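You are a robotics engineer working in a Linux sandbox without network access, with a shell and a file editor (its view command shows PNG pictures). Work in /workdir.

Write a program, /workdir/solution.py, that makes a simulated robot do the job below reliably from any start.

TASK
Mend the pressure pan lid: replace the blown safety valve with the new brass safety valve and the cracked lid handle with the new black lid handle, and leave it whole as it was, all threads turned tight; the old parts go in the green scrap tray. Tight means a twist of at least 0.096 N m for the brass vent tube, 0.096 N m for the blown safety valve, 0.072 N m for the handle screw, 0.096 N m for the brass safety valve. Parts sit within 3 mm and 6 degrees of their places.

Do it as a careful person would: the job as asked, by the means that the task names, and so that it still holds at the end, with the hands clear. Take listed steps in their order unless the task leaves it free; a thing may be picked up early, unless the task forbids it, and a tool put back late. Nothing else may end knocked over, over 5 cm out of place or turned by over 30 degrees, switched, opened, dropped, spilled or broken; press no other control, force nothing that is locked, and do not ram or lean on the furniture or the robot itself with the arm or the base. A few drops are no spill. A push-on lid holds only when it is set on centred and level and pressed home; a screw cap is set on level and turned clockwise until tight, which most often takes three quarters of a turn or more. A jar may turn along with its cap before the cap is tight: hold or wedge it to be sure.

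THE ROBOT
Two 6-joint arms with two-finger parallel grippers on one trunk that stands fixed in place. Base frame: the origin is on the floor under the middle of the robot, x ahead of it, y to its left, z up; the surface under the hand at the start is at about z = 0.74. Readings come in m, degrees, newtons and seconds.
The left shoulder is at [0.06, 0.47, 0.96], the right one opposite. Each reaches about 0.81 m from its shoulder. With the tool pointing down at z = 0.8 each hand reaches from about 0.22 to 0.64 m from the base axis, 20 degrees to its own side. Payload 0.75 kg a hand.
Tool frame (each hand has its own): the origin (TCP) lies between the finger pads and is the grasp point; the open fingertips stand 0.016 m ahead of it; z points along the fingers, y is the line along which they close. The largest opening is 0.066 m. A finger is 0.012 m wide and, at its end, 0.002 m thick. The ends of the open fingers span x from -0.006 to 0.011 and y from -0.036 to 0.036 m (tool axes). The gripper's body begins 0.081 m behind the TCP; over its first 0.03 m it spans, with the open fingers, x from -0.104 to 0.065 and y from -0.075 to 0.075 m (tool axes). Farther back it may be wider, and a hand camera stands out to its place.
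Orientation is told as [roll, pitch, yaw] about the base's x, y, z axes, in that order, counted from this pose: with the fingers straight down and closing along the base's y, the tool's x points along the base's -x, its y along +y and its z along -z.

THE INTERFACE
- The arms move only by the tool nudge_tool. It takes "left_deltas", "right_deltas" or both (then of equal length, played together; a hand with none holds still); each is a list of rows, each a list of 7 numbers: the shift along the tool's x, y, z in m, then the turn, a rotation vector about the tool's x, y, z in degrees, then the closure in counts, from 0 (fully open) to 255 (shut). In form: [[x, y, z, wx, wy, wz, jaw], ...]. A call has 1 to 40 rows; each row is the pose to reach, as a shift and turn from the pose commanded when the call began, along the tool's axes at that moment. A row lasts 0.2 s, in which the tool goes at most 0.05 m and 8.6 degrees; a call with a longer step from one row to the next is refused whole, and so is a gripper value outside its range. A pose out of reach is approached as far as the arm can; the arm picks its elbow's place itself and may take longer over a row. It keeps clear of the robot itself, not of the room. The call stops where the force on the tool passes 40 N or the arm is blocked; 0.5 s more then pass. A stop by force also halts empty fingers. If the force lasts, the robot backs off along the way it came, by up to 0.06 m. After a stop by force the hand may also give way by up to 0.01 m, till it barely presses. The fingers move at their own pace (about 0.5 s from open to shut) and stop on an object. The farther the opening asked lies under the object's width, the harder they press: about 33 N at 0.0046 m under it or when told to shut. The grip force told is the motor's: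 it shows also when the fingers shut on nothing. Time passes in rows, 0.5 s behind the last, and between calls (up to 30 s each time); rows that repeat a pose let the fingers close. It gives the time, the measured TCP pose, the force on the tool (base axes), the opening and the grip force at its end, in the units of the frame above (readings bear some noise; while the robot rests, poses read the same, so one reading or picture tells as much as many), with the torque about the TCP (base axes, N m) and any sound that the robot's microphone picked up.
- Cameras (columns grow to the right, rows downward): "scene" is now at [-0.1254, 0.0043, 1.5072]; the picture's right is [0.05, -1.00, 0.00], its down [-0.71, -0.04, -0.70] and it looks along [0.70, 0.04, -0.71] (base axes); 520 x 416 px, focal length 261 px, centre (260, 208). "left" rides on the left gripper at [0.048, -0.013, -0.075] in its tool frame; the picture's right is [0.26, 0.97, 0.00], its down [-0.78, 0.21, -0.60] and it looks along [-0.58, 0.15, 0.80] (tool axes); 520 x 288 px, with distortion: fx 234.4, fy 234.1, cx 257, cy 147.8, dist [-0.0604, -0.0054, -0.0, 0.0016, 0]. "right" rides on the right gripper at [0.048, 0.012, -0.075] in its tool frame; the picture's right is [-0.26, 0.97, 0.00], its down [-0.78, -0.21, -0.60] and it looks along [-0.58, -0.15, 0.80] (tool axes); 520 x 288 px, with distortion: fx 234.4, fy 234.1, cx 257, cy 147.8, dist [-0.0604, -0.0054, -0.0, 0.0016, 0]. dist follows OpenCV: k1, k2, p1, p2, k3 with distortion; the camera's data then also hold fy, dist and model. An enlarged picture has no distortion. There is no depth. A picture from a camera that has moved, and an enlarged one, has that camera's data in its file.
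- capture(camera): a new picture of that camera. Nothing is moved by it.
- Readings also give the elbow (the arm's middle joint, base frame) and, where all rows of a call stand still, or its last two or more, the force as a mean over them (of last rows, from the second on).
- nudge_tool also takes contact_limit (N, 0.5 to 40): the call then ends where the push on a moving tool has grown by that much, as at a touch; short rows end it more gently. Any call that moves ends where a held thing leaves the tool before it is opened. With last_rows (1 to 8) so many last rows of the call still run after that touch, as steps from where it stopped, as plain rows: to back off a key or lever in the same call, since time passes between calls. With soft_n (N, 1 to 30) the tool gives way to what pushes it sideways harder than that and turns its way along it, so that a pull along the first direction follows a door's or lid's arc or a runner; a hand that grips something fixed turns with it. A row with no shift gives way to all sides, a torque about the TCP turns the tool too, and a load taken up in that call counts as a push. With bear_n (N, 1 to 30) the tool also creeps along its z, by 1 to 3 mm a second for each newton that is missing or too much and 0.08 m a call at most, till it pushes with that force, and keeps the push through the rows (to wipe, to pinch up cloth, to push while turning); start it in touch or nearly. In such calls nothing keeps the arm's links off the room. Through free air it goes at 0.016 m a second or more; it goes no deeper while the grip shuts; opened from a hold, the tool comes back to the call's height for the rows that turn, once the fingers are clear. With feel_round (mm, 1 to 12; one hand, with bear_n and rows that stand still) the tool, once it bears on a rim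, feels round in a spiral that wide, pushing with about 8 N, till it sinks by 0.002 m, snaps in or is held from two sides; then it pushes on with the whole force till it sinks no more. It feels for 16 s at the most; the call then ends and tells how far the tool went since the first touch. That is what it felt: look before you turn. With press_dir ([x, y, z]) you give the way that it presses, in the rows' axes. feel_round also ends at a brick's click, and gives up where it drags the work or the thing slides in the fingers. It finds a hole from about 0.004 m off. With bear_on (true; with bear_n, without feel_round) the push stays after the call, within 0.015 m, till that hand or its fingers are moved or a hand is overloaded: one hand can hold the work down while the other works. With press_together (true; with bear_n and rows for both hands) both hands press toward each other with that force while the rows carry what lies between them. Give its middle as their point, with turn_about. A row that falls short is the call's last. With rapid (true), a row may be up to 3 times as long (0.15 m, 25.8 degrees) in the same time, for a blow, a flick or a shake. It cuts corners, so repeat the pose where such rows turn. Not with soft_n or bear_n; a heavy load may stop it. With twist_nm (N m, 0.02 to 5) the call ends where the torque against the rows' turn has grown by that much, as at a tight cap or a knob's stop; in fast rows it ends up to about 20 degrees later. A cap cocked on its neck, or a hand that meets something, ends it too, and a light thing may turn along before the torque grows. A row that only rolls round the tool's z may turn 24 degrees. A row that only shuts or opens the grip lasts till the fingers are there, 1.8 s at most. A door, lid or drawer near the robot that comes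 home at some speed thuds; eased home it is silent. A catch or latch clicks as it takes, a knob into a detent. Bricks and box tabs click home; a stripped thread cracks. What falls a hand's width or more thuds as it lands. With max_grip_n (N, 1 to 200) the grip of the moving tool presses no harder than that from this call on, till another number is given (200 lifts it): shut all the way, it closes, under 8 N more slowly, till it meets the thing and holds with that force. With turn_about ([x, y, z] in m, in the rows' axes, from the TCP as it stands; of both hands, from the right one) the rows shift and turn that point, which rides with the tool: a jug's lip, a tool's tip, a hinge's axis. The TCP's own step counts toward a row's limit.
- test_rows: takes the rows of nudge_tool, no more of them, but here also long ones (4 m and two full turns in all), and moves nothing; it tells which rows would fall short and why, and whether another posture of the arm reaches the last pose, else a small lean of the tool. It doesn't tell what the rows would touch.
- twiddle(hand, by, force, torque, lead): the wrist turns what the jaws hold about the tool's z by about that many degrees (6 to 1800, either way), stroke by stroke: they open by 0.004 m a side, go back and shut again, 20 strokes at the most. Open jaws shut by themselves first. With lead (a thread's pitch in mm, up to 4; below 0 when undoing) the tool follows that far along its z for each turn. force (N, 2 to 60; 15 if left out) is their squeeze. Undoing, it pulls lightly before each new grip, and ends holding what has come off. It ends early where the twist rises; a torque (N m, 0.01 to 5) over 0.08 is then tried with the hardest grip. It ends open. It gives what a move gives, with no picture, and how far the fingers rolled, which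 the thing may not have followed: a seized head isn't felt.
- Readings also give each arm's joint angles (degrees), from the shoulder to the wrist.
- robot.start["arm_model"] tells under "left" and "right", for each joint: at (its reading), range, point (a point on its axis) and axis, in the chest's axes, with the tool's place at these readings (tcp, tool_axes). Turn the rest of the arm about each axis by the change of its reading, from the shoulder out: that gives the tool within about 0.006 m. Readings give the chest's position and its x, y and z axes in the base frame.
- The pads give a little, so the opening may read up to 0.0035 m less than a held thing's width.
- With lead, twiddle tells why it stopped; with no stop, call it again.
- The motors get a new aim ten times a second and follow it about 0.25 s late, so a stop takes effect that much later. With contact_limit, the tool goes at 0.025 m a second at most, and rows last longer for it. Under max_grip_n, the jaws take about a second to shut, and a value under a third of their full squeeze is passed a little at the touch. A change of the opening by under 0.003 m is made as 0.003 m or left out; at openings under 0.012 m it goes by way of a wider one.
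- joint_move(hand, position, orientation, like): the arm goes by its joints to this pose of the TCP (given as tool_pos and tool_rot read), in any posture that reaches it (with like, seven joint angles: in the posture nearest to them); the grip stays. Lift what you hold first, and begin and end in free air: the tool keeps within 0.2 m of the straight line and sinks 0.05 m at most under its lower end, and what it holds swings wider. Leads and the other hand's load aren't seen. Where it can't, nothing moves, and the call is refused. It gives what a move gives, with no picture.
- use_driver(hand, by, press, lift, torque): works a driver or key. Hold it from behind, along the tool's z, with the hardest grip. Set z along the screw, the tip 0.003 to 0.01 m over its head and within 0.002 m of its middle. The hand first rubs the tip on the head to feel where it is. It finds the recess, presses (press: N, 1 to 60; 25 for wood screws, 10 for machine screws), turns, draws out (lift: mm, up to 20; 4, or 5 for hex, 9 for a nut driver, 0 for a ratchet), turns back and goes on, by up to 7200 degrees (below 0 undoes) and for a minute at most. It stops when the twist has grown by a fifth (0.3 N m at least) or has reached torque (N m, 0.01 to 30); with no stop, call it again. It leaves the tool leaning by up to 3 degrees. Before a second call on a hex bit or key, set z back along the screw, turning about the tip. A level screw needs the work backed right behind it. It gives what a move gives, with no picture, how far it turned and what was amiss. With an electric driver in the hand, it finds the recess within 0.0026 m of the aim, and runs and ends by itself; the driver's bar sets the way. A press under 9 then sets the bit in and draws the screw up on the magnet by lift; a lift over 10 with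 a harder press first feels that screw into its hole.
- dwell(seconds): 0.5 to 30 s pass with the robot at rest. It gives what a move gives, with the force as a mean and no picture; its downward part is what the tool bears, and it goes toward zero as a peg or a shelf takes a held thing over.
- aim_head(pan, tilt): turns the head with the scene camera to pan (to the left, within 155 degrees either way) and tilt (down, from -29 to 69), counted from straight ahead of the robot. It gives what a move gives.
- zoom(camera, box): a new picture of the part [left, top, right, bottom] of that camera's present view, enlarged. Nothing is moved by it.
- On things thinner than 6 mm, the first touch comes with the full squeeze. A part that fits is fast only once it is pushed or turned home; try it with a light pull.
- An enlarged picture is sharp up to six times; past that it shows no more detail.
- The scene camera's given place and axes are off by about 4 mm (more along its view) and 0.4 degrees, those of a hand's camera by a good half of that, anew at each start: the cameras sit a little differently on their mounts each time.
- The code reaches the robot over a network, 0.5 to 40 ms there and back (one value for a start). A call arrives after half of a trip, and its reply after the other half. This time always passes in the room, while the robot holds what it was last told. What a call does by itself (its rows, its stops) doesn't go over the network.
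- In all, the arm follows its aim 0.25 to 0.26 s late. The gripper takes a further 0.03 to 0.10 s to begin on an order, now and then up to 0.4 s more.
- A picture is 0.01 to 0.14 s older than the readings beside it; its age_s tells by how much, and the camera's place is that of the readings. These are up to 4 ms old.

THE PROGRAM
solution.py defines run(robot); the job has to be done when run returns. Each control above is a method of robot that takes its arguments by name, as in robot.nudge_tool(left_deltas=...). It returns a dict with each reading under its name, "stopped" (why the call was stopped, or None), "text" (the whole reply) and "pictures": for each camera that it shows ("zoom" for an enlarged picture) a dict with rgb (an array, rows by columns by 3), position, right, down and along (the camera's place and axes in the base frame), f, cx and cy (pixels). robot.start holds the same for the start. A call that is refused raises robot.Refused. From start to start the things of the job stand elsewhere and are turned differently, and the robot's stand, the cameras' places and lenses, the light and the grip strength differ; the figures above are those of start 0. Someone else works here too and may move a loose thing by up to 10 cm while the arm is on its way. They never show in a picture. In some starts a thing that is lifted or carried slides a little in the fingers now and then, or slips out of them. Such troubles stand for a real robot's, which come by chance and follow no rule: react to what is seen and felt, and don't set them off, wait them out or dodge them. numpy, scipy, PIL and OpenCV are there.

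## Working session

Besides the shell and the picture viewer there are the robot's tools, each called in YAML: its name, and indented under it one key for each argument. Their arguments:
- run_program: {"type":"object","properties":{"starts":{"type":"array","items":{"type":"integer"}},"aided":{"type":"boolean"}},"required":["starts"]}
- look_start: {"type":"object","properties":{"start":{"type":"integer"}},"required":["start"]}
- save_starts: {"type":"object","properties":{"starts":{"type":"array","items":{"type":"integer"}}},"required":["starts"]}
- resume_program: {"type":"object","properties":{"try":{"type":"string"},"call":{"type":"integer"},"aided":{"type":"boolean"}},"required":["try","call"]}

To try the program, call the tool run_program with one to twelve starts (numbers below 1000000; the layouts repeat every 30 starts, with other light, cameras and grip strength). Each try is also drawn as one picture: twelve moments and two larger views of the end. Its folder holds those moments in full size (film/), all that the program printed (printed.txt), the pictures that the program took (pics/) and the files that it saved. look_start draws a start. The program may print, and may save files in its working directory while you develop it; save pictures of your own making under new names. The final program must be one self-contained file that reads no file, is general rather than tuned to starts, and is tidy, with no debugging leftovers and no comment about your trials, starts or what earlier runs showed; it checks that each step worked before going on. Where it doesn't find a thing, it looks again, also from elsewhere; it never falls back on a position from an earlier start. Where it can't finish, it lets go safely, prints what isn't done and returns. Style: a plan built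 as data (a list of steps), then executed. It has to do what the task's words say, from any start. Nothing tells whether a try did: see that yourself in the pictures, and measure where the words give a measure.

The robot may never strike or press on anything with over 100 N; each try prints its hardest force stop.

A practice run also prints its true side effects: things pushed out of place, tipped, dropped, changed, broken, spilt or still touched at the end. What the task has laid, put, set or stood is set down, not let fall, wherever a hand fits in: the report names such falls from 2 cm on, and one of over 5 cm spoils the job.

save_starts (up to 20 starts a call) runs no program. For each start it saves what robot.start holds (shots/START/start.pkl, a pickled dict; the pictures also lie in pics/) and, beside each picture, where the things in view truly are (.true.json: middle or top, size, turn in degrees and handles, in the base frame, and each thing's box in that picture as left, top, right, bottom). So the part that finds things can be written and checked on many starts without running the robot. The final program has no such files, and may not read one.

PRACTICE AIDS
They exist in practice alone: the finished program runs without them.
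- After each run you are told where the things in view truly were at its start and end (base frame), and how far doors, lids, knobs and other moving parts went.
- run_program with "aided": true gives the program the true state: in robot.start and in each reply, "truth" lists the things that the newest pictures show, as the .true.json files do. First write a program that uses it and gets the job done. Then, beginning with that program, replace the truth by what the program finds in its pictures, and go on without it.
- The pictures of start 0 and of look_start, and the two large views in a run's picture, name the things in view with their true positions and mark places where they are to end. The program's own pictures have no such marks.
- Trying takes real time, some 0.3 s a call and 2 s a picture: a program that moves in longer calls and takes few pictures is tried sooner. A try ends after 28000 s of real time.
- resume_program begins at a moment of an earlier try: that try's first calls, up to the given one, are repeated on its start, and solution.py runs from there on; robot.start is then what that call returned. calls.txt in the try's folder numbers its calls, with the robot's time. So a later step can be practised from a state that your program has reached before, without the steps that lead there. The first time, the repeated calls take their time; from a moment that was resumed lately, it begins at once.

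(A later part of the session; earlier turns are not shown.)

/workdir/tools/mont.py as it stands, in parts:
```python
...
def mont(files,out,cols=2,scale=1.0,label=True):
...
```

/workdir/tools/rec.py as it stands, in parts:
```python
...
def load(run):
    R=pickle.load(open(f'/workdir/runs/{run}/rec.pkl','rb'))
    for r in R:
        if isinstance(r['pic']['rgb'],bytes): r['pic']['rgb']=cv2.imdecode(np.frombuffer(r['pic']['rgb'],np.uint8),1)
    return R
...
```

```bash
cd /workdir && cat src/30_models.py src/40_arm.py
```

```text
# ---------------------------------------------------------------- the things, in mm
# Every part of the lid is drawn where it sits on the whole lid: origin on the table under the lid's
# middle, x along the handle. Screws and valves have their origin under the middle of the head.

def sections(*cuts):
    return [(x, side * y, z) for x, y, heights in cuts for side in (-1, 1) for z in heights]


def pair(corners, opening, **options):
    return [Solid([(x, side * (opening / MM / 2 + y), z) for x, y, z in corners], **options) for side in (-1, 1)]


def basin(half_x, half_y, corner, wall, top):
    """A tray: its outline, its floor and its four walls."""
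    outline = [p for x in (-1, 1) for y in (-1, 1) for z in (0, top)
               for p in circle(corner, z, x * (half_x - corner), y * (half_y - corner), 24)]
    return ([Solid(outline, blocks=False), box(-half_x + 3, half_x - 3, half_y - 3, 0, 4, weight=0)]
            + [box(side * half_x, side * (half_x - wall), half_y - corner / 2, 0, top, weight=0) for side in (-1, 1)]
            + [box(corner / 2 - half_x, half_x - corner / 2, wall / 2, 0, top, side * (half_y - wall / 2), weight=0)
               for side in (-1, 1)])


FINGER_END = [(-1.7, -0.07, 16), (8.34, -0.07, 16), (-1.7, 1.5, 16), (8.34, 1.5, 16)]
FINGER_TIP = FINGER_END + [(-12.2, 2.8, -14), (13, 2.8, -14), (-4, 19, -14), (14.2, 14.8, -14)]
FINGER = FINGER_END + [(-30.4, 7.8, -66), (21.1, 7.8, -66), (-8, 49.3, -66), (24.4, 37.8, -66)]
KNUCKLE = [(x, y, z) for y in (9, 27) for x, z in ((15, -24.5), (21.5, -39), (27.7, -51), (12, -70), (0, -70))]
FINGER_POINTS = np.vstack([samples(pair(FINGER_TIP, 0)[1:], 3.5 * MM), samples(pair(FINGER, 0)[1:] + pair(KNUCKLE, 0)[1:], 12 * MM)])
BODY_POINTS = MM * np.array([(x, y, -74) for x in np.linspace(-110, 70, 10) for y in np.linspace(-80, 80, 7)]
                            + [(x, y, -115) for x in (-110, 70) for y in np.linspace(-80, 80, 7)]
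                            + [(x, y, -57) for x in (45, 70) for y in (-35, 0, 35)])
TIP = np.array([0.0, 0.0, 16 * MM])


def fingers(opening):
    return pair(FINGER_TIP, opening, fold=180)


def hand(opening):
    return pair(FINGER, opening, weight=0) + pair(KNUCKLE, opening, weight=0)


def hand_points(opening):
    finger = FINGER_POINTS + (0, opening / 2, 0)
    return np.vstack([finger, finger * (1, -1, 1), BODY_POINTS])


SCREW = [lathe([(4.5, 0), (4.5, 2.8), (3.64, 4)]), Ring(0, 0, 4, 2.75), lathe([(2, -18), (2.5, -17.3), (2.5, 0)], fold=60)]
VALVE = [lathe([(10.35, 0), (10.35, 10.9)], n=6), lathe([(4.45, 10.9), (4.45, 12)]), lathe([(3.9, -7), (3.9, 0)])]
GUARD = [box(77, 121, 13, 50, 52), box(121, 123, 16.8, 50, 72)] + [Ring(x, 0, 52, 3.33) for x in (86, 110)]
HANDLE = [box(74, 124, 15, 36, 50),
          rounded(sections((36, 9.24, (53.2, 54.4)), (71.1, 11.94, (53.2, 54.4))), 3),
          rounded(sections((127.5, 10.7, (36.1, 46)), (160.6, 8.07, (36.1, 46))), 4),
          rounded(sections((160.6, 8.07, (36.1, 46)), (242, 11.4, (36.1, 46)), (247.4, 9.25, (36.1, 46)),
                           (250.9, 5.7, (36.1, 46))), 4),
          rounded(sections((235.9, 7.55, (3, 36)), (245.2, 7.55, (3, 36))), 3)]
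HANDLE += [Ring(x, 0, 50, 3.16) for x in (86, 110)]
LID = [lathe([(98.3, 0), (98.3, 17.9)], n=96), lathe([(88.05, 20.3), (75.1, 26.6)], n=96),
       lathe([(11, 26.7), (9.5, 36.4)]), lathe([(10.5, 28.7), (9.53, 36.4)], 46), Ring(46, 0, 36.4, 4.4),
       box(75.4, 121.8, 13.55, 21, 36), lathe([(14.67, 46.7), (14.67, 67.85), (7.8, 71.4)]), lathe([(7.8, 71.4), (7.8, 80.7)])]
LID += [part for x in (86, 110) for part in (lathe([(4.82, 36), (4.82, 39.8), (4, 41.45)], x), Ring(x, 0, 41.45, 2.6))]
RACK_TOP, RACK_HOLES = 19.0, ((-30.3, 3.1), (-70.4, 3.1), (-115.5, 4.45))
TRAY = basin(160, 110, 17, 5, 12.5) + [box(-134, -12.3, 13, 4, RACK_TOP), box(-66.3, -50.6, 19.5, 4, 40, 65.5)]
TRAY += [Ring(x, 0, RACK_TOP, radius, weight=2) for x, radius in RACK_HOLES]
SCRAP = basin(150, 80, 14, 4, 30)
DRIVER = moved([lathe([(10, -101), (15.5, -95), (16, -55), (14, -30), (10.5, -17)], n=24, fold=180),
                lathe([(10.5, -17), (11, -5), (7, 0)], n=24, fold=180), lathe([(2.5, 0), (2.5, 102)], n=12, fold=180)],
               pose((0, 0, 13 * MM), turn((0, 93.4, 0))))
PEDESTAL = lathe([(120, 0), (120, 300)], n=12)

SCREW_SEATS = [shift(x * MM, 0, 52 * MM) for x in (86, 110)]
VALVE_SEAT = shift(46 * MM, 0, 36.4 * MM)


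# ---------------------------------------------------------------- the arms

JOINTS = [0, 1, 3, 4, 5, 6]
LEAD_UP = np.array([0.10, 0.52, 0.32, 0.10, 0.12, 0.10])
LEAD_DOWN = np.array([0.10, 0.98, 0.30, 0.10, 0.12, 0.10])
LEAD_AT_REST = (LEAD_UP - LEAD_DOWN) / 2
SOFTNESS = np.array([0.1, 0.22, 0.18, 0.0, 0.0, 0.0])
OFFSET_DOUBT = np.array([1.0, 1.0, 1.0, 2.0, 2.0, 2.0])
STICK = np.array([0.08, 0.12, 0.12, 0.10, 0.10, 0.10])
JOINT_CHOICES = [[j for j in range(6) if k >> j & 1] for k in range(1, 64)]
SHUT = 255.0


def jaw_for(opening):
    return float(np.interp(opening / MM, [0.0, 11.8, 14.0, 26.9, 45.1, 66.1], [SHUT, 210, 200, 150, 80, 0]))


class Trouble(Exception):
    """A step did not work."""


class Link:
    """Calls the robot and keeps its newest readings."""

    def __init__(self, robot):
        self.robot, self.now, self.arms = robot, robot.start, []

    def call(self, control, **arguments):
        reply = getattr(self.robot, control)(**arguments)
        if "left_tool_pos" in reply:
            self.now = reply
            for arm in self.arms:
                arm.read()
        return reply

    def picture(self, camera):
        return self.call("capture", camera=camera)["pictures"][camera]

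    def enlarged(self, camera, view, pixel, times):
        half = np.array([view.width, view.height]) / times / 2
        middle = np.clip(pixel, half, (view.width, view.height) - half)
        corners = [float(x) for x in (*(middle - half), *(middle + half))]
        return self.call("zoom", camera=camera, box=corners)["pictures"]["zoom"]


class Chain:
    """The kinematics of one arm, angles in degrees."""

    def __init__(self, model, chest):
        self.zero = np.array(model["at"])[JOINTS]
        self.limits = np.array(model["range"])[JOINTS]
        self.points = carry(chest, np.array(model["point"])[JOINTS])
        self.axes = unit(np.array(model["axis"])[JOINTS]) @ chest[:3, :3].T
        u, _, v = np.linalg.svd(np.array(model["tool_axes"]).T)
        self.end = chest @ pose(model["tcp"], u @ v)

    def walk(self, joints):
        """The tool's pose, and a point on each joint's axis with its direction."""
        motion, points, axes = np.eye(4), [], []
        for point, axis, angle in zip(self.points, self.axes, joints - self.zero):
            points.append(carry(motion, point)), axes.append(motion[:3, :3] @ axis)
            motion = motion @ twist(np.r_[0, 0, 0, axis * angle], point)
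        return motion @ self.end, np.array(points), np.array(axes)

    def forward(self, joints):
        return self.walk(joints)[0]

    def slopes(self, joints, point):
        """How a point that rides with the tool shifts (m) and turns (degrees) for a degree of each joint."""
        _, points, axes = self.walk(joints)
        return np.vstack([np.radians(np.cross(axes, point - points)).T, axes.T])

    def solve(self, goal, joints):
        """The joint angles nearest to the given ones that reach a pose, or None."""
        joints, weights = np.array(joints, float), np.r_[[300.0] * 3, [1.0] * 3]
        for _ in range(60):
            here = self.forward(joints)
            miss = twist_of(goal @ inv(here), here[:3, 3]) * weights
            if np.abs(miss).max() < 1e-3:
                return joints
            slopes = self.slopes(joints, here[:3, 3]) * weights[:, None]
            step = np.linalg.solve(slopes.T @ slopes + 1e-4 * np.eye(6), slopes.T @ miss)
            joints += step * min(1.0, 12 / max(np.abs(step).max(), 1e-9))
        return None


def between(a, b, share):
    return pose(a[:3, 3] + share * (b[:3, 3] - a[:3, 3]),
                turn(share * turn_of(b[:3, :3] @ a[:3, :3].T)) @ a[:3, :3])


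def gap(a, b):
    """How far two poses lie apart, in m and in degrees."""
    return np.linalg.norm(a[:3, 3] - b[:3, 3]), np.linalg.norm(turn_of(a[:3, :3].T @ b[:3, :3]))


class Arm:
    """One arm with its hand and camera.

    The joints truly stand a few degrees off their readings; `offsets` is learnt from every look at a
    thing that lies level. They also stick, so `aim`, their command, is kept ahead of them."""

    def __init__(self, link, side):
        self.link, self.side = link, side
        start = link.robot.start
        chest = pose(start["chest position"], np.array(start["chest axes"], float).T)
        self.chain = Chain(start["arm_model"][side], chest)
        self.offsets, self.doubt = np.zeros(6), np.diag(np.r_[OFFSET_DOUBT ** 2, np.ones(4)])
        self.learnt_at = None
        self.jaw, self.touching = 0.0, False
        self.read()
        self.mount = inv(self.told) @ View(start["pictures"][side]).camera
        self.aim = self.joints + self.felt_lead()
        link.arms.append(self)

    def reading(self, name):
        return np.array(self.link.now[f"{self.side}_{name}"], float)

    def read(self):
        rot = Rotation.from_euler("xyz", self.reading("tool_rot"), degrees=True).as_matrix() @ DOWNWARD
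        self.told = pose(self.reading("tool_pos"), rot)
        angles = self.reading("joint angles")[JOINTS]
        solved = self.chain.solve(self.told, angles)
        self.joints = angles if solved is None else solved
        self.opening = float(self.reading("opening"))
        self.force = self.reading("mean force" if f"{self.side}_mean force" in self.link.now else "wrist_force")
        self.torque = float(-self.reading("torque") @ rot[:, 2])

    def felt_lead(self):
        """How far the commands lead the joints, by the force reading. Friction shows in it only by half."""
        wrist = self.chain.walk(self.joints)[1][4]
        torques = -np.degrees(self.force @ self.chain.slopes(self.joints, wrist)[:3])
        return SOFTNESS * torques * (1 if self.touching else 2)

    @property
    def place(self):
        return self.chain.forward(self.joints + self.offsets)

    def joints_for(self, goal, near):
        joints = self.chain.solve(goal, near + self.offsets)
        return None if joints is None else joints - self.offsets

    def posture(self, goal):
        """The joint angles that reach a pose with the elbow up and the wrist bent down, or None."""
        chain, joints = self.chain, self.chain.zero.copy()
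        bearings = [np.degrees(np.arctan2(*(a[:3, 3] - chain.points[0])[1::-1])) for a in (chain.end, goal)]
        joints[0] += (bearings[1] - bearings[0]) * np.sign(chain.axes[0][2])
        here, _, axes = chain.walk(joints)
        rest = goal[:3, :3] @ (align(here[:3, 2], goal[:3, 2]) @ here[:3, :3]).T
        joints[5] += turn_of(rest) @ goal[:3, 2] * np.sign(axes[5] @ here[:3, 2])
        joints = self.joints_for(goal, joints)
        if joints is None:
            return None
        joints[5] = wrap(joints[5])
        inside = (joints > chain.limits[:, 0] + 4) & (joints < chain.limits[:, 1] - 4)
        return joints if inside.all() and joints[2] > 25 and joints[4] > 8 and abs(joints[3]) < 110 else None

    def strain(self, goal):
        """How awkward a pose is for the arm: 0 where it is easy, infinite out of reach."""
        joints = self.posture(goal)
        if joints is None:
            return np.inf
        over = np.array([72 - joints[2], joints[2] - 140, 35 - joints[4], joints[4] - 110,
                         abs(joints[3]) - 55, abs(joints[5]) - 145])
        return float(((np.maximum(over, 0) / 12) ** 2).sum())

    # ------------------------------------------------------------ moving

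    def set_jaw(self, opening):
        if opening is not None:
            self.jaw = jaw_for(opening)

    def play(self, aims, jaws=None, **options):
        """One call through the given joint commands. Gives why it was stopped, or None."""
        back = inv(self.chain.forward(self.aim))
        steps = [back @ self.chain.forward(aim) for aim in aims]
        jaws = [self.jaw] * len(aims) if jaws is None else jaws
        rows = [[float(x) for x in (*step[:3, 3], *turn_of(step[:3, :3]), jaw)] for step, jaw in zip(steps, jaws)]
        stopped = self.link.call("nudge_tool", **{f"{self.side}_deltas": rows}, **options)["stopped"]
        lead = self.felt_lead()
        if not stopped:
            asked = aims[-1] - self.joints
            lead = asked if self.touching else np.where(SOFTNESS > 0, (asked + lead) / 2, np.clip(asked, -LEAD_UP, LEAD_UP))
        self.aim = self.joints + lead
        return stopped

    def route(self, goals, pace, turn_pace):
        """Joint commands along straight lines through the goals, each joint led by what it sticks."""
        aims, here, joints, lead = [], self.place, self.joints, self.aim - self.joints
        for goal in goals:
            length, angle = gap(here, goal)
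            rows = int(max(1, np.ceil(length / pace), np.ceil(angle / turn_pace)))
            for row in range(1, rows + 1):
                reached = self.joints_for(between(here, goal, row / rows), joints)
                if reached is None:
                    raise Trouble(f"a place is out of the {self.side} arm's reach")
                way = reached - joints
                lead = lead + np.minimum(np.abs(way) * rows / 0.1, 1) * (np.where(way > 0, LEAD_UP, -LEAD_DOWN) - lead)
                aims.append(reached + lead)
                joints = reached
            here = goal
        return aims

    def move(self, *goals, opening=None, pace=0.025, turn_pace=6.0):
        self.set_jaw(opening)
        self.touching = False
        aims = self.route(goals, pace, turn_pace)
        for part in np.array_split(np.array(aims), int(np.ceil(len(aims) / 24))):
            stopped = self.play(list(part))
            if stopped:
                raise Trouble(f"the {self.side} arm was {stopped}")

    def rise(self, height, **options):
        self.move(shift(0, 0, height) @ self.place, **options)

    def push(self, newtons):
        """What the joint commands must lead by to press straight down."""
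        return -newtons * SOFTNESS * np.degrees(self.chain.slopes(self.joints, self.told[:3, 3])[2])

    def bear(self, newtons=0.0):
        """Take the strain off the joints, so that they don't creep on, and leave a push straight down."""
        self.play([self.joints + LEAD_AT_REST + self.push(newtons)] * 3)

    def settle(self, goal, point=TIP, level=0.7 * MM, height=1.0 * MM, tries=6):
        """Small steps, each by the joints that suit it best, till a point of the tool is at its goal."""
        for _ in range(tries):
            here = carry(self.place, point)
            miss = carry(goal, point) - here
            if np.linalg.norm(miss[:2]) < level and abs(miss[2]) < height:
                break
            weights = np.r_[1 / level, 1 / level, 1 / height, 1.0, 1.0, 1.0]
            slopes = self.chain.slopes(self.joints + self.offsets, here) * weights[:, None]
            want = np.r_[miss, turn_of(goal[:3, :3] @ self.place[:3, :3].T)] * weights
            options = []
            for chosen in JOINT_CHOICES:
                part = slopes[:, chosen]
                step = np.linalg.lstsq(part, want, rcond=None)[0]
                options.append((((part @ step - want) ** 2).sum() + ((part * STICK[chosen]) ** 2).sum(), chosen, step))
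            _, chosen, step = min(options, key=lambda option: option[0])
            self.step(chosen, 0.85 * step)

    def step(self, chosen, by, rows=2):
        """Turn only the chosen joints."""
        aim = self.joints + LEAD_AT_REST
        aim[chosen] = self.joints[chosen] + by + np.where(by > 0, LEAD_UP[chosen], -LEAD_DOWN[chosen])
        self.play([self.aim + (aim - self.aim) * min(row / (rows - 1), 1) for row in range(1, rows + 1)])

    def arc(self, point):
        """Where a point of the tool is, and how it shifts for each metre that the shoulder alone lifts it."""
        here = carry(self.place, point)
        way = self.chain.slopes(self.joints + self.offsets, here)[:3, 1]
        return here, way / way[2]

    def line_up(self, point, target, within=0.25 * MM):
        """Turn the wrist, which hardly sticks, till the shoulder alone would lower a point onto a target."""
        for _ in range(6):
            here, way = self.arc(point)
            miss = (target - here - way * (target - here)[2])[:2]
            if np.linalg.norm(miss) < within:
                break
            slopes = self.chain.slopes(self.joints + self.offsets, here)[:3]
            slopes = (slopes - np.outer(way, slopes[2]))[:2, 3:5]
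            by = np.linalg.solve(slopes.T @ slopes + (0.3 * MM) ** 2 * np.eye(2), slopes.T @ miss)
            useful = np.abs(by) * np.linalg.norm(slopes, axis=0) > 0.4 * within
            self.step(np.array([3, 4])[useful], by[useful])
        return float(np.linalg.norm(miss))

    def sink(self, point, level, spare=3 * MM):
        """Lower a point to a height by the shoulder alone, pressing lightly on what stops it. Gives its height."""
        for extra in (0.0, spare):
            here = carry(self.place, point)
            if here[2] < level + 0.3 * MM:
                break
            lever = self.chain.slopes(self.joints + self.offsets, here)[2, 1]
            self.touching = True
            self.step([1], np.array([(level - extra - here[2]) / lever]), rows=2 + int((here[2] - level) / (2.5 * MM)))
        return carry(self.place, point)[2]

    def grip(self, opening):
        """Move only the fingers. Gives the opening reached."""
        self.set_jaw(opening)
        self.play([self.aim] * 2)
        return self.opening

    def rolled(self, degrees):
        """The present command with the hand rolled clockwise, as seen from above."""
        _, _, axes = self.chain.walk(self.joints)
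        return self.aim + np.r_[np.zeros(5), degrees * np.sign(axes[5] @ self.told[:3, 2])]

    def strokes(self, count, first, last, opening, press=0.0):
        """Grip, roll from `first` to `last` degrees, let go and roll back, so many times."""
        self.set_jaw(opening)
        wide, push = self.jaw, self.push(press)
        aims, jaws = [], []

        def rows(start, end, jaw, extra=0.0):
            steps = max(1, int(np.ceil(abs(end - start) / 23.5)))
            aims.extend(self.rolled(start + (end - start) * (k + 1) / steps) + extra for k in range(steps))
            jaws.extend([jaw] * steps)

        rows(0, first, wide)
        for stroke in range(count):
            rows(first, first, SHUT)
            if press:
                rows(first, first, SHUT, push)
            rows(first, last, SHUT, push)
            rows(last, last, SHUT)
            rows(last, last, wide)
            rows(last, first if stroke < count - 1 else 0, wide)
        stopped = self.play(aims, jaws)
        if stopped:
            raise Trouble(f"the {self.side} arm was {stopped}")

    # ------------------------------------------------------------ seeing

    def views(self, *targets):
        """The camera's picture and, for each (point, times), an enlarged one round that point."""
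        camera = self.place @ self.mount
        wide = View(self.link.picture(self.side), camera)
        return [wide] + [View(self.link.enlarged(self.side, wide, wide.project(point), times), camera)
                         for point, times in targets]

    def in_view(self):
        """The hand, as something that hides other things."""
        return hand(self.opening), self.place, 1.0 * MM

    def sight(self, views, model, place, about, stray, others, sure):
        """Fit a thing that lies level, and improve the joint offsets by it. `stray` is how far (m, degrees)
        it may lie from `place`."""
        doubt = self.doubt.copy()
        if self.learnt_at is not None:
            travel = np.abs(self.joints - self.learnt_at)
            doubt[:6, :6] += np.diag(0.02 ** 2 + (0.004 * travel) ** 2 + (0.002 * travel[:5].sum()) ** 2)
        doubt[6:], doubt[:, 6:] = 0.0, 0.0
        doubt[6:, 6:] = np.diag([stray[0], stray[0], 0.4 * MM, stray[1]]) ** 2
        slopes = np.zeros((6, 10))
        slopes[:, :6] = -self.chain.slopes(self.joints + self.offsets, carry(place, about))
        slopes[:3, 6:9], slopes[5, 9] = np.eye(3), 1.0
        slopes = np.kron(np.eye(2), place[:3, :3].T) @ slopes
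        spread = slopes @ doubt @ slopes.T + doubts(0.2 * MM, 0.1)
        seen = find(views, model, place, spread, about, [self.in_view(), *others])
        if seen.score < sure:
            return seen
        gain = doubt @ slopes.T @ np.linalg.inv(spread)
        change = gain @ twist_of(inv(place) @ seen.place, about)
        self.doubt = doubt - gain @ (spread - seen.doubt) @ gain.T
        before = self.place
        self.offsets, self.learnt_at = self.offsets + change[:6], self.joints
        for view in views:
            view.camera = self.place @ self.mount
        found = self.place @ inv(before) @ seen.place
        level = spin(yaw_of(found) - yaw_of(place)) @ pose(rot=place[:3, :3])
        seen.place = pose(carry(found, about) - carry(level, about)) @ level
        return seen

    def calibrate(self):
        """Find how the camera sits on its mount, from how it sees the fingers."""
        about, groups = np.array([0.003, 0, 0.016]), []
        for opening in (0.014, 0.05):
            self.grip(opening)
            tips = [about] if opening < 0.02 else [about + (0, side * self.opening / 2, 0) for side in (-1, 1)]
            views = self.views(*[(carry(self.place, tip - (0, 0, 0.006)), 3.5) for tip in tips])[1:]
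            for view in views:
                view.camera, view.model = self.mount, fingers(self.opening)
            groups += views
        tries = [fit(groups, None, place, doubts(3 * MM, 0.25), self.mount[:3, 3], expected=np.eye(4), start=3 * MM)
                 for _, place in seek(groups[0], groups[0].model, [np.eye(4)], 7 * MM, about, grain=0.3 * MM)]
        best = max(tries, key=lambda f: f.score)
        self.mount = inv(best.place) @ self.mount
        return best
```

```bash
cd /workdir && cat exp/dev.py exp/common.py; echo ------; cat tools/base.py tools/layouts.py tools/rec.py tools/calls.py tools/draw.py tools/mont.py; echo -----; cat exp/e15.py exp/e16.py exp/e17.py exp/e18.py exp/e19.py
```

```text
# ======== dev only
import pickle,time as _time
np.set_printoptions(precision=2,suppress=True,linewidth=200)
def tw(a,b,about=(0,0,0)): return twist_of(inv(a)@b,np.array(about,float))*[1e3,1e3,1e3,1,1,1]
def thing(truth,name): return [t for t in truth if t['name']==name]
REC=[]; CALLS=[]; TAG=['']
_call=Link.call
def _spy(s,control,**k):
    r=_call(s,control,**k)
    CALLS.append(dict(control=control,args=k,tag=TAG[0],reply={a:v for a,v in r.items() if a not in('pictures',)}))
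    for c,p in r.get('pictures',{}).items():
        REC.append(dict(cam=k.get('camera'),kind=c,pic=p,tag=TAG[0],call=len(CALLS),read={a:v for a,v in s.now.items() if a not in('pictures','text','truth','arm_model')},truth=r.get('truth')))
    return r
Link.call=_spy
_views=Arm.views
def _v(s,*a,**k):
    n=len(REC); out=_views(s,*a,**k)
    for r in REC[n:]: r['frame']=s.tool@s.mount@inv(s.told); r['tool']=s.tool
    return out
Arm.views=_v
def dump(**extra):
    for r in REC:
        r['pic']=dict(r['pic']); 
        if not isinstance(r['pic']['rgb'],bytes): r['pic']['rgb']=cv2.imencode('.png',np.asarray(r['pic']['rgb']))[1].tobytes()
    pickle.dump(REC,open('rec.pkl','wb')); pickle.dump(dict(calls=CALLS,**extra),open('calls.pkl','wb'))
def show(a,tag=''):
    L=a.link.now; h=a.side
    print(tag,'#%d'%len(CALLS),'t',L['t'],'F',L[h+'_wrist_force'],'T',L[h+'_torque'],'op',L[h+'_opening'],L[h+'_grip_force'],'q',a.joints.round(1),L.get('stopped') or '')
def down(yaw): return turn((0,0,yaw))@DOWNWARD
LOG=open('log.txt','w'); T0=_time.time()
def P(*a): print(*a,file=LOG); LOG.flush()
def show(a,tag=''):
    L=a.link.now; h=a.side
    P(tag,'#%d'%len(CALLS),'t',L['t'],'real',round(_time.time()-T0),'F',a.force.round(1),'T',L[h+'_torque'],'op',L[h+'_opening'],L[h+'_grip_force'],'q',a.joints.round(1),L.get('stopped') or '')
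def look_lid(a,L,M,about,stray=None,zoom=3,reach=0):
    V=a.views((carry(L,about),zoom))
    c=None if reach==0 else [p for s,p in seek(V[1],M,[L],reach,about,[a.in_view()])]
    f=a.sight(V,M,L,about,stray,starts=c)
    P('look',round(f.score,2),f.count,'new',tw(L,f.place,about)[[0,1,2,5]],'offs',a.offsets)
    for r,v in zip(REC[-2:],V): r['L']=f.place; r['frame']=a.tool@a.mount@inv(a.told); r['tool']=a.tool
    return f.place
def truths(*names):
    T=REC[-1]['truth']
    return [(t['centre'],t['yaw'],t['tilt']) for t in T if any(n in t['name'] for n in names)]
def strokes2(a,n,first,last,wide=0.013,**k):
    a.set_jaw(wide); op=a.jaw; rolls=[]; jaws=[]
    def go(f,t,j):
        m=int(np.ceil(abs(t-f)/23.9))
        for i in range(1,m+1): rolls.append(f+(t-f)*i/m); jaws.append(j)
    go(0,first,op)
    for i in range(n):
        rolls.append(first); jaws.append(255); go(first,last,255); rolls.append(last); jaws.append(op)
        go(last,first if i<n-1 else 0,op)
    return a.play([a.aim+ROLL*x for x in rolls],jaws,**k)
ROLL=np.array([0,0,0,0,0,-1.0])
def begin(robot):
    link=Link(robot); a=Arm(link,'left'); b=Arm(link,'right')
    T=robot.start['truth']
    w=np.array(thing(T,'small whistle weight')[0]['centre']); yaw=thing(T,'pressure pan lid')[0]['yaw']
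    L=flat(w[0],w[1],0.74,yaw)
    b.move(pose((0.3,-0.4,1.05),down(0)))
    f=a.calibrate(); P('mount',f.score,tw(np.eye(4),a.mount))
    return link,a,b,L
TIP=np.array([0,0,0.016])
def state(a,b,**k): return dict(arms=[{n:getattr(x,n) for n in('offsets','doubt','learnt_at','mount','jaw','aim','touching')} for x in(a,b)],start={n:v for n,v in a.link.robot.start.items() if n in('arm_model','chest position','chest axes')},**k)
def resume(robot,S):
    robot.start.update(S['start']); link=Link(robot); A=[Arm(link,'left'),Arm(link,'right')]
    for x,d in zip(A,S['arms']): x.__dict__.update(d)
    return link,A[0],A[1]

def loadS(run,k):
    return pickle.loads(BLOB)
def shots(a,tag,*targets,**extra):
    TAG[0]=tag; n=len(REC); V=a.views(*targets)
    for r in REC[n:]: r.update(extra)
    P('shots',tag,n,len(REC)-1); return V
def strokes3(a,n,first,last,wide,hold=1,start=0,**k):
    a.set_jaw(wide); op=a.jaw; rolls=[]; jaws=[]
    def go(f,t,j):
        m=int(np.ceil(abs(t-f)/23.9))
        for i in range(1,m+1): rolls.append(f+(t-f)*i/m); jaws.append(j)
    go(0,first,op)
    for i in range(n):
        rolls.append(first); jaws.append(255); go(first,last,255); rolls+=[last]*(1+hold); jaws+=[255]*hold+[op]
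        go(last,first if i<n-1 else 0,op)
    return a.play([a.aim+ROLL*x for x in rolls],jaws,**k)
------
import glob,sys,pickle,time
for f in sorted(glob.glob('/workdir/src/[1-3]*.py'))+['/workdir/tools/draw.py','/workdir/tools/bundle.py']: exec(open(f).read())
sys.path.insert(0,'/workdir/tools')
from rec import *
np.set_printoptions(precision=2,suppress=True,linewidth=170)
def tw(a,b,about=(0,0,0)): return twist_of(inv(a)@b,np.array(about,float))*[1e3,1e3,1e3,1,1,1]
import json,glob
def layout(n):
    n%=30; T={}
    for f in glob.glob(f'/workdir/shots/{n}/pics/*.true.json'):
        for t in json.load(open(f))['things']: T[t['name']]=t
    for f in glob.glob(f'/workdir/runs/004_start{n}/printed.txt'):
        for line in open(f):
            if line.startswith("[{'name': 'brass"): T['brass safety valve']=eval(line)[0]
    h=T['black lid handle']; yaw=wrap(h['yaw'],180)
    R=flat(*h['centre'][:2],0.744,yaw)@shift(0,-0.065,0)
    w=T['small whistle weight']; l=T['pressure pan lid']; s=T['green scrap tray']
    return dict(tray=R,lid=flat(*w['centre'][:2],0.74,l['yaw']),scrap=flat(*s['centre'][:2],0.744,wrap(s['yaw']+90,180)),valve=T.get('brass safety valve'),T=T)
import pickle,cv2,numpy as np,sys
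sys.path.insert(0,'/workdir/tools')
from mont import mont
def load(run):
    R=pickle.load(open(f'/workdir/runs/{run}/rec.pkl','rb'))
    for r in R:
        if isinstance(r['pic']['rgb'],bytes): r['pic']['rgb']=cv2.imdecode(np.frombuffer(r['pic']['rgb'],np.uint8),1)
    return R
def bgr(r,gamma=1.0):
    im=r['pic']['rgb'][...,::-1].copy()
    if gamma!=1: im=(255*(im/255.)**gamma).astype(np.uint8)
    return im
def lab(im,t):
    cv2.putText(im,str(t),(3,14),0,0.5,(0,0,0),3);cv2.putText(im,str(t),(3,14),0,0.5,(0,255,255),1); return im
if __name__=='__main__':
    R=load(sys.argv[1]); cols=int(sys.argv[2]); sc=float(sys.argv[3]); g=float(sys.argv[4])
    idx=[int(i) for i in sys.argv[5:]]
    if not idx: print(' '.join(f"{i}:{r['tag']}/{r['kind'][0]}{r['pic']['f']/234.4:.0f}" for i,r in enumerate(R)))
    else: mont([lab(cv2.resize(bgr(R[i],g),None,fx=sc,fy=sc,interpolation=cv2.INTER_AREA if sc<1 else cv2.INTER_CUBIC),i) for i in idx],'/workdir/view/a.png',cols)
import glob,sys,pickle
for f in sorted(glob.glob('/workdir/src/[1-4]*.py')): exec(open(f).read())
np.set_printoptions(precision=2,suppress=True,linewidth=200)
def loadcalls(run,side='left'):
    D=pickle.load(open(f'/workdir/runs/{run}/calls.pkl','rb')); n=int(run.split('start')[1].split('_')[0])
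    st=pickle.load(open(f'/workdir/shots/{n%30 if n%30<20 else 0}/start.pkl','rb'))
    ch=Chain(st['arm_model'][side],pose(st['chest position']))
    def told(r): return pose(r[side+'_tool_pos'],Rotation.from_euler('xyz',r[side+'_tool_rot'],degrees=True).as_matrix()@DOWNWARD)
    def q(r): return ch.solve(told(r),np.array(r[side+'_joint angles'])[JOINTS])
    return D,ch,told,q,st
if __name__=='__main__':
    side=sys.argv[4] if len(sys.argv)>4 else 'left'
    D,ch,told,q,st=loadcalls(sys.argv[1],side); prev=st; lag=np.zeros(6)
    for i,c in enumerate(D['calls']):
        r=c['reply']
        if 'left_tool_pos' not in r: continue
        rows=c['args'].get(side+'_deltas')
        if rows and int(sys.argv[2])<=i+1<=int(sys.argv[3]):
            q0=q(prev); w=np.array(rows[-1]); dc=ch.solve(told(prev)@pose(w[:3],turn(w[3:6])),q0)-q0; dm=q(r)-q0; lag+=dc-dm
            print(i+1,len(rows),' | '.join(f'{a:5.2f} {b:5.2f} {l:5.2f}' for a,b,l in zip(dc,dm,lag)),(told(r)[:3,3]-told(prev)[:3,3])*1e3,r[side+'_wrist_force'],r[side+'_torque'],r[side+'_opening'],(r['stopped'] or '')[:30])
        prev=r
def overlay(view,bodies,others=(),sc=2,gamma=0.8,color=(0,0,255)):
    im=(255*(view.rgb[...,::-1]/255.)**gamma).astype(np.uint8)
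    im=cv2.resize(im,None,fx=sc,fy=sc,interpolation=cv2.INTER_CUBIC)
    cols=[color,(255,0,255),(0,200,255),(255,128,0)]
    for k,(model,place) in enumerate(bodies):
        o=Outline(view,model,place,others,spacing=2.5,most=3000)
        if len(o.points)==0: continue
        for u,v in view.project(carry(place,o.points))*sc:
            im[int(v):int(v)+1,int(u):int(u)+1]=cols[k%4]
            if sc>=1.5: im[int(v):int(v)+2,int(u):int(u)+1]=cols[k%4]
    return im
import sys, cv2, numpy as np, os
def mont(files,out,cols=2,scale=1.0,label=True):
    ims=[]
    for f in files:
        im=cv2.imread(f) if isinstance(f,str) else f
        if scale!=1: im=cv2.resize(im,None,fx=scale,fy=scale,interpolation=cv2.INTER_CUBIC if scale>1 else cv2.INTER_AREA)
        if label and isinstance(f,str):
            t='/'.join(f.split('/')[-3::2]) if f.count('/')>=2 else f
            cv2.putText(im,t,(3,12),0,0.4,(0,0,0),3);cv2.putText(im,t,(3,12),0,0.4,(0,255,255),1)
        ims.append(im)
    h=max(i.shape[0] for i in ims); w=max(i.shape[1] for i in ims)
    rows=(len(ims)+cols-1)//cols
    M=np.zeros((rows*h,cols*w,3),np.uint8)
    for k,i in enumerate(ims):
        M[k//cols*h:k//cols*h+i.shape[0],k%cols*w:k%cols*w+i.shape[1]]=i
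    cv2.imwrite(out,M)
if __name__=='__main__':
    mont(sys.argv[4:],sys.argv[1],int(sys.argv[2]),float(sys.argv[3]))
-----
def shots(a,tag,*targets,**extra):
    TAG[0]=tag; n=len(REC); V=a.views(*targets)
    for r in REC[n:]: r.update(extra)
    P('shots',tag,n,len(REC)-1); return V
def run(robot):
  S={}
  try:
    link,a,b=resume(robot,SAVED); L=SAVED['L']; about=np.array([0.098,0,0.052])
    b.calibrate()
    V=a.views((carry(L,about),3)); T=REC[-1]['truth']
    H=a.sight(V,HANDLE,L,about,(0.002,2)); P('handle',H.score,tw(L,H.place,about)); H=H.place
    def at(x,z,lean=0,yaw=0,F=None): return (H if F is None else F)@shift(x*MM,0,z*MM)@spin(yaw)@pose(rot=turn((0,-lean,0))@down(0))@shift(-0.3*MM,0,-0.016)
    for k,(x,lean) in enumerate(((84.5,0),(110,13))):
        a.move(at(x,75,lean),opening=0.018); a.move(at(x,62,lean)); a.settle(at(x,61,lean),height=2*MM,level=0.7*MM); a.move(at(x,55,lean),pace=0.003); P('grip',a.grip(0))
        a.move(shift(0,0,0.03)@a.tool,pace=0.005); shots(a,'screw in hand',(carry(a.tool,(0,0,0.018)),4)); P(truths('handle screw'))
        a.move(shift(0,0,0.04)@a.tool)
        spot=pose((0.31+0.05*k,0.335,0.74+0.016+0.024),down(-60))
        a.move(shift(0,0,0.08)@spot); a.move(spot,pace=0.01);  shots(a,'screw in hand',(carry(a.tool,(0,0,0.018)),4)); a.grip(0.03); a.move(shift(0,0,0.07)@spot); shots(a,'lying screw',((0.31+0.05*k,0.335,0.745),3))
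    a.move(at(110,110),opening=0.05); V=shots(a,'guard',(carry(H,about),3),L=H)
    G=a.sight(V,GUARD,H,about,(0.003,4)); P('guard',G.score,tw(H,G.place,about)); G=G.place
    a.move(at(124.6,80,F=G)); a.move(at(124.6,58,F=G),pace=0.006); P('grip',a.grip(0)); a.move(shift(0,0,0.04)@a.tool,pace=0.01); shots(a,'guard in hand',(carry(a.tool,(0.02,0,0.018)),2.5)); P(truths('guard'))
    spot=pose((0.33,0.05,0.74+0.016+0.009),down(-90))
    a.move(shift(0,0,0.09)@spot); a.move(spot,pace=0.01); a.grip(0.05); a.move(shift(0,0,0.09)@spot); shots(a,'guard on table',((0.33,0.07,0.745),3))
    a.move(at(98,100),opening=0.05); shots(a,'old handle',(carry(H,about),3),L=H)
    a.move(pose((0.42,0.42,0.98),down(-20)))
    S[0]=state(a,b,L=L,H=H,call=len(CALLS))
    b.move(at(200,110,-30),opening=0.05); V=shots(b,'old handle R',(carry(H,(0.15,0,0.05)),2),L=H)
    c=[p for s,p in seek(V[0],HANDLE,[H],0.025,(0.15,0,0.05),[b.in_view()])]
    f=b.sight(V,HANDLE,H,(0.15,0,0.05),(0.003,1),starts=c); P('R sees',f.score,tw(H,f.place,about),b.offsets); H=f.place
    b.move(at(175,70,-30)); b.move(at(175,35,-30),pace=0.008); P('grip',b.grip(0)); show(b)
    b.move(shift(0,0,0.04)@b.tool,pace=0.008); shots(b,'handle in R',(carry(H,(0.10,0,0.09)),2)); show(b); P(truths('cracked'))
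    hold=inv(H)@at(175,35,-30); t=thing(T+robot.start.get('truth',[]),'scrap tray'); c=(0.437,-0.151)
    goal=flat(c[0],c[1],0.744,0)@shift(-0.144,0,0)
    b.move(shift(0,0,0.06)@goal@hold); b.move(goal@pose(rot=turn((0,0,0)))@hold,pace=0.008); show(b); b.grip(0.05); b.move(shift(0,0,0.1)@b.tool); shots(b,'in scrap'); P(truths('cracked'))
    b.move(pose((0.3,-0.4,1.05),down(0)))
    for x,z,lean,yaw in ((110,100,0,0),(110,70,0,0),(70,100,0,0),(90,100,0,60),(90,100,20,-50),(90,90,-25,0)):
        a.move(at(x,z,lean,yaw,L),opening=0.06); V=shots(a,'bare',(carry(L,(0.098,0,0.036)),3.5),(carry(L,(0.046,0,0.042)),4),L=L)
        f=a.sight(V,LID[:4]+LID[5:],L,(0.05,0,0.04),(0.004,0.01)); P('lid',f.score,tw(L,f.place,about),truths('pan lid')[0])
        for r in REC[-3:]: r['frame']=a.tool@a.mount@inv(a.told); r['L']=f.place
    S[1]=state(a,b,L=f.place,call=len(CALLS))
    R=flat(0.458,0.507,0.744,-2)
    for x,z,lean,yaw in ((0,110,0,0),(-40,80,0,0),(0,90,0,60),(0,90,20,-60),(-30,90,-25,0)):
        a.move(at(x,z,lean,yaw,R),opening=0.06); V=shots(a,'rack',(carry(R,(-0.03,0,0.02)),2),L=R)
  finally: dump(S=S)
def shots(a,tag,*targets,**extra):
    TAG[0]=tag; n=len(REC); V=a.views(*targets)
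    for r in REC[n:]: r.update(extra)
    P('shots',tag,n,len(REC)-1); return V
def run(robot):
  S={}
  try:
    link,a,b=resume(robot,SAVED); L=SAVED['L']; about=np.array([0.098,0,0.052]); CALLS.extend([CALLS[-1]]*(233-len(CALLS)))
    a.aim=a.joints+a.felt_lead(); b.aim=b.joints+b.felt_lead(); b.jaw=255; a.jaw=60
    b.offsets=np.array([-0.48,-0.16,0.58,0.4,1.04,0.94])
    def at(x,z,lean=0,yaw=0,F=None): return (L if F is None else F)@shift(x*MM,0,z*MM)@spin(yaw)@pose(rot=turn((0,-lean,0))@down(0))@shift(-0.3*MM,0,-0.016)
    hold=at(175,35,-30,0,np.eye(4))
    goal=flat(0.41,-0.151,0.744,0)@shift(-0.144,0,0)@twist(np.array([0,0,0,0,-12,0.]),np.array([0.245,0,0]))
    b.move(shift(0,0,0.07)@goal@hold); b.move(shift(0,0,0.004)@goal@hold,pace=0.008); show(b); b.grip(0.05); b.move(shift(-0.02,0,0.08)@b.tool); shots(b,'in scrap'); P(truths('cracked'))
    b.move(pose((0.3,-0.4,1.05),down(0)))
    for x,z,lean,yaw in ((110,100,0,0),(110,70,0,0),(70,100,0,0),(90,100,0,60),(90,100,20,-50),(90,90,-15,0)):
        a.move(at(x,z,lean,yaw,L),opening=0.06); V=shots(a,'bare',(carry(L,(0.098,0,0.036)),3.5),(carry(L,(0.046,0,0.042)),4),L=L)
        f=a.sight(V,LID[:4]+LID[5:],L,(0.05,0,0.04),(0.004,0.01)); P('lid',f.score,tw(L,f.place,about),truths('pan lid')[0])
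        for r in REC[-3:]: r['frame']=a.tool@a.mount@inv(a.told); r['L']=f.place
    S[1]=state(a,b,L=f.place,call=len(CALLS))
    R=flat(0.458,0.507,0.744,-2)
    for x,z,lean,yaw in ((0,110,0,0),(-40,80,0,0),(0,90,0,60),(0,90,20,-60),(-30,90,-15,0)):
        a.move(at(x,z,lean,yaw,R),opening=0.06); V=shots(a,'rack',(carry(R,(-0.03,0,0.02)),2),L=R)
  finally: dump(S=S)
def run(robot):
  S={}
  try:
    link,a,b=resume(robot,SAVED); L=SAVED['L']; about=np.array([0.06,0,0.04])
    a.aim=a.joints+a.felt_lead()
    HEX=[lathe([(10.3,36.3),(10.3,48)],46,n=6),Ring(46,0,48,4.5)]
    def at(x,z,lean=0,yaw=0,F=None): return (L if F is None else F)@shift(x*MM,0,z*MM)@spin(yaw)@pose(rot=turn((0,-lean,0))@down(0))@shift(0,0,-0.016)
    def peek(tag):
        V=a.views(); P(tag,len(CALLS),len(REC)-1,link.now['t'],tw(at(46,38.5),a.tool,TIP),a.force.round(1),link.now['left_torque'],a.opening,[(t['centre'],t['yaw'],t['tilt'],t['foot_top_z']) for t in REC[-1]['truth'] if 'blown' in t['name']],truths('pan lid')[0],'real',round(_time.time()-T0))
    def tq(r): return round(float(np.array(r['left_torque'])@a.told[:3,2]),3)
    a.move(at(46,90),opening=0.028); L=look_lid(a,L,LID+BOSSES+HEX,about,(0.003,2))
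    a.move(at(46,55)); L=look_lid(a,L,LID+BOSSES+HEX,about); a.settle(at(46,52),height=2*MM,level=0.7*MM)
    a.move(at(46,39),pace=0.004); a.settle(at(46,38.5),height=0.7*MM,level=0.8*MM); a.bear(0); a.grip(0); peek('shut')
    for i in range(10):
        r=a.play([a.aim-ROLL*(0.5 if i<6 else 6.75)]*3); P('loosen',i,tq(r),a.joints[5].round(2),a.aim[5].round(2),r['text'][-60:] if 'sound' in r['text'] or 'heard' in r['text'] else '')
    peek('30'); a.grip(0.028); a.play([a.aim+ROLL*15,a.aim+ROLL*30])
    for i in range(10):
        strokes3(a,4,30,-30,0.028,hold=0); peek('stroke')
        if i%2: S[i]=state(a,b,L=L,call=len(CALLS))
    a.play([a.aim+ROLL*15,a.aim+ROLL*30]); a.grip(0); peek('shut'); a.move(shift(0,0,0.03)@a.tool,pace=0.005); peek('up'); shots(a,'valve in hand',(carry(a.tool,(0,0,0.012)),2.5))
    a.move(at(90,100)); shots(a,'seat',(carry(L,(0.046,0,0.036)),4),L=L)
    a.move(at(90,90,0,50)); shots(a,'seat',(carry(L,(0.046,0,0.036)),4),L=L)
    S['out']=state(a,b,L=L,call=len(CALLS))
  finally: dump(S=S)
def run(robot):
  S={}
  try:
    link,a,b=resume(robot,SAVED); L=flat(0.396,0.130,0.74,69); about=np.array([0.046,0,0.036]); M=LID+BOSSES+VALVE_HOLE
    a.aim=a.joints+a.felt_lead()
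    def peek(tag):
        V=a.views(); P(tag,len(CALLS),len(REC)-1,link.now['t'],(carry(inv(L),carry(a.tool,TIP))*1e3),a.force.round(1),a.opening,[(t['centre'],t['yaw'],t['tilt'],t['foot_top_z']) for t in REC[-1]['truth'] if 'blown' in t['name']],truths('pan lid')[0],'real',round(_time.time()-T0))
    def tq(r): return round(float(np.array(r['left_torque'])@a.told[:3,2]),3)
    V=a.views((carry(a.tool,(0,0,0.012)),3),whole=False); G=pose((0,0,0.0145),DOWNWARD)
    c=seek(V[0],VALVE,[a.tool@G@spin(y) for y in range(0,60,10)],0.005,others=[a.in_view()],grain=0.3*MM)
    f=max((fit(V,VALVE,p,doubts([.003,.003,.003],[3,3,8]),others=[a.in_view()]) for s,p in c),key=lambda f:f.score)
    G=inv(a.tool)@f.place; P('in hand',f.score,G[:3,3]*1e3,turn_of(G[:3,:3]@DOWNWARD),np.sqrt(np.diag(f.doubt))*[1e3,1e3,1e3,1,1,1])
    foot=carry(G,(0,0,-0.0068))
    def at(h,yaw=-170): 
        R=down(yaw_of(L)+yaw); return pose(carry(L,(0.046,0,0.036+h*MM))-R@foot,R)
    for h,stray,reach in((40,(0.006,4),0.015),(20,None,0)):
        a.move(at(h,-180)); V=a.views((carry(L,about),3)); o=[(VALVE,a.tool@G,1.5*MM)]
        c=[p for s,p in seek(V[0],M,[L],reach,about,[a.in_view()]+o)] if reach else None
        f=a.sight(V,M,L,about,stray,others=o,starts=c); P('lid',f.score,tw(L,f.place,about),a.offsets); L=f.place
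    a.move(at(4,-180),pace=0.008); P('settle',a.settle(at(2.5,-180),foot,level=0.4*MM,height=1*MM)*1e3); peek('above')
    for h in (0,-2,-4,-6):
        a.move(at(h,-180),pace=0.002); peek('down%d'%h)
    a.touching=True; a.bear(4); peek('bear'); S[0]=state(a,b,L=L,call=len(CALLS))
    a.play([a.aim+ROLL*x for x in(15,30,30)]); peek('turned'); a.touching=False; a.grip(0.028); a.bear(0); peek('open')
    def at2(z): return L@shift(0.046,0,z*MM)@pose(rot=down(-180))@shift(0,0,-0.016)
    a.move(at2(40)); a.settle(at2(39.5),height=0.7*MM,level=0.7*MM); a.bear(0); peek('ready')
    for i in range(8):
        r=strokes3(a,3,-30,30,0.028,hold=1); peek('stroke'); S[i+1]=state(a,b,L=L,call=len(CALLS))
  finally: dump(S=S)
def run(robot):
  S={}
  try:
    link,a,b=resume(robot,SAVED); L=SAVED['L']; about=np.array([0.046,0,0.036])
    a.aim=a.joints+a.felt_lead()
    def peek(tag):
        V=a.views(); P(tag,len(CALLS),len(REC)-1,link.now['t'],(carry(inv(L),carry(a.tool,TIP))*1e3),a.force.round(1),a.opening,[t for t in REC[-1]['truth'] if 'blown' in t['name']][0]['yaw'],truths('pan lid')[0],'real',round(_time.time()-T0))
    def tq(r): return round(float(np.array(r['left_torque'])@a.told[:3,2]),3)
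    a.play([a.aim-ROLL*15,a.aim-ROLL*30]); a.grip(0); a.touching=True; a.bear(14); peek('press')
    P([t for t in REC[-1]['truth'] if 'blown' in t['name']])
    q0=a.joints[5]; a0=a.aim[5]
    for i in range(20):
        r=a.play([a.aim+ROLL*1.5,a.aim+ROLL*3,a.aim+ROLL*3]); P(i,tq(r),round(q0-a.joints[5],2),round(a0-a.aim[5],2),a.opening,r['stopped'],[k for k in r if 'sound' in k],r['text'][-80:] if 'sound' in r['text'] or 'heard' in r['text'] else '')
        if i%2: peek('t')
    P(r['text'])
    a.bear(0); a.grip(0.028); a.play([a.aim-ROLL*20,a.aim-ROLL*40,a.aim-ROLL*60]);a.grip(0); a.bear(14); peek('press')
    q0=a.joints[5]; a0=a.aim[5]
    for i in range(20):
        r=a.play([a.aim+ROLL*1.5,a.aim+ROLL*3,a.aim+ROLL*3]); P(i,tq(r),round(q0-a.joints[5],2),round(a0-a.aim[5],2),a.opening,r['stopped'],[k for k in r if 'sound' in k],r['text'][-80:] if 'sound' in r['text'] or 'heard' in r['text'] else '')
        if i%2: peek('t')
    a.bear(0); a.grip(0.028)
  finally: dump(S=S)
```

View /workdir/start0/pics/000_scene.png

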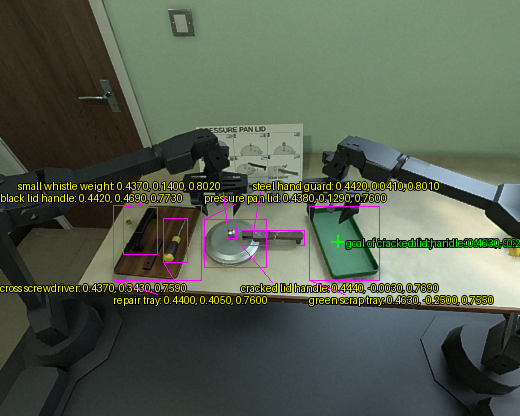

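```bash
cd /workdir && ls runs; python3 - <<'E'
import json
d=json.load(open('shots/5/pics/000_scene.true.json')) if False else None
import glob
for f in glob.glob('shots/0/pics/*scene*.true.json'):
    d=json.load(open(f)); 
    for k,v in d.items():
        if k=='things':
            for t in v: print(t)
        else: print(k,v)
E
ls runs/004_start0/pics | head -30; python3 - <<'E'
import sys; sys.path.insert(0,'/workdir/tools')
from mont import mont
mont([f'/workdir/runs/004_start{n}/pics/005_scene.png' for n in (0,1,3,8,16,19)],'/workdir/view/a.png',3)
E
```

```text
002_start1
003_start0
004_start1
004_start10
004_start11
004_start13
004_start19
004_start2
004_start3
004_start4
004_start5
004_start7
004_start8
004_start9
005_start0
006_start0
007_start0
008_start0
008_start5
009_start5
010_start5
011_start5
012_start0
012_start1
012_start5
013_start5
014_start0
014_start1
014_start5
015_start13
015_start5
016_start0
017_start5
018_start5
019_start5
020_start5
021_start5
022_start5
time_s 0.0
{'name': 'pressure pan lid', 'centre': [0.438, 0.129, 0.76], 'size': [0.221, 0.198, 0.041], 'yaw': -87.0, 'tilt': 0, 'foot_top_z': [0.74, 0.781], 'box': [204, 219, 266, 267]}
{'name': 'black lid handle', 'centre': [0.442, 0.469, 0.773], 'size': [0.222, 0.031, 0.057], 'yaw': -2.0, 'tilt': 0, 'foot_top_z': [0.744, 0.801], 'box': [123, 207, 157, 254]}
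{'name': 'steel hand guard', 'centre': [0.442, 0.041, 0.801], 'size': [0.046, 0.034, 0.022], 'yaw': -87.0, 'tilt': 0, 'foot_top_z': [0.79, 0.812], 'box': [253, 231, 267, 237]}
{'name': 'small whistle weight', 'centre': [0.437, 0.14, 0.802], 'size': [0.03, 0.03, 0.036], 'yaw': -87.0, 'tilt': 0, 'foot_top_z': [0.784, 0.82], 'box': [227, 227, 236, 238]}
{'name': 'handle screw', 'centre': [0.441, 0.055, 0.785], 'size': [0.009, 0.009, 0.022], 'yaw': -87.0, 'tilt': 0, 'foot_top_z': [0.774, 0.796]}
{'name': 'cracked lid handle', 'centre': [0.444, -0.003, 0.769], 'size': [0.222, 0.031, 0.057], 'yaw': -87.0, 'tilt': 0, 'foot_top_z': [0.74, 0.797], 'box': [241, 230, 304, 245]}
{'name': 'scrap tray', 'top': [0.463, -0.25, 0.744], 'size': [0.152, 0.292], 'yaw': -79.0}
{'name': 'green scrap tray', 'centre': [0.463, -0.25, 0.755], 'size': [0.16, 0.3, 0.03], 'yaw': -79.0, 'tilt': 0, 'foot_top_z': [0.74, 0.77], 'box': [309, 206, 379, 280]}
{'name': 'cross screwdriver', 'centre': [0.437, 0.343, 0.759], 'size': [0.204, 0.034, 0.031], 'yaw': -2.0, 'tilt': 0, 'foot_top_z': [0.744, 0.775], 'handles': [[0.38, 0.345, 0.759]], 'box': [163, 218, 187, 262]}
{'name': 'repair tray', 'centre': [0.44, 0.405, 0.76], 'size': [0.22, 0.32, 0.04], 'yaw': -92.0, 'tilt': 0, 'foot_top_z': [0.74, 0.78], 'box': [113, 205, 201, 280]}ls: cannot access 'runs/004_start0/pics': No such file or directory
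[ WARN:0@0.009] global loadsave.cpp:275 findDecoder imread_('/workdir/runs/004_start0/pics/005_scene.png'): can't open/read file: check file path/integrity
[ WARN:0@0.037] global loadsave.cpp:275 findDecoder imread_('/workdir/runs/004_start16/pics/005_scene.png'): can't open/read file: check file path/integrity
Traceback (most recent call last):
  File "<stdin>", line 3, in <module>
  File "/workdir/tools/mont.py", line 11, in mont
    h=max(i.shape[0] for i in ims); w=max(i.shape[1] for i in ims)
  File "/workdir/tools/mont.py", line 11, in <genexpr>
    h=max(i.shape[0] for i in ims); w=max(i.shape[1] for i in ims)
          ^^^^^^^
AttributeError: 'NoneType' object has no attribute 'shape'
```

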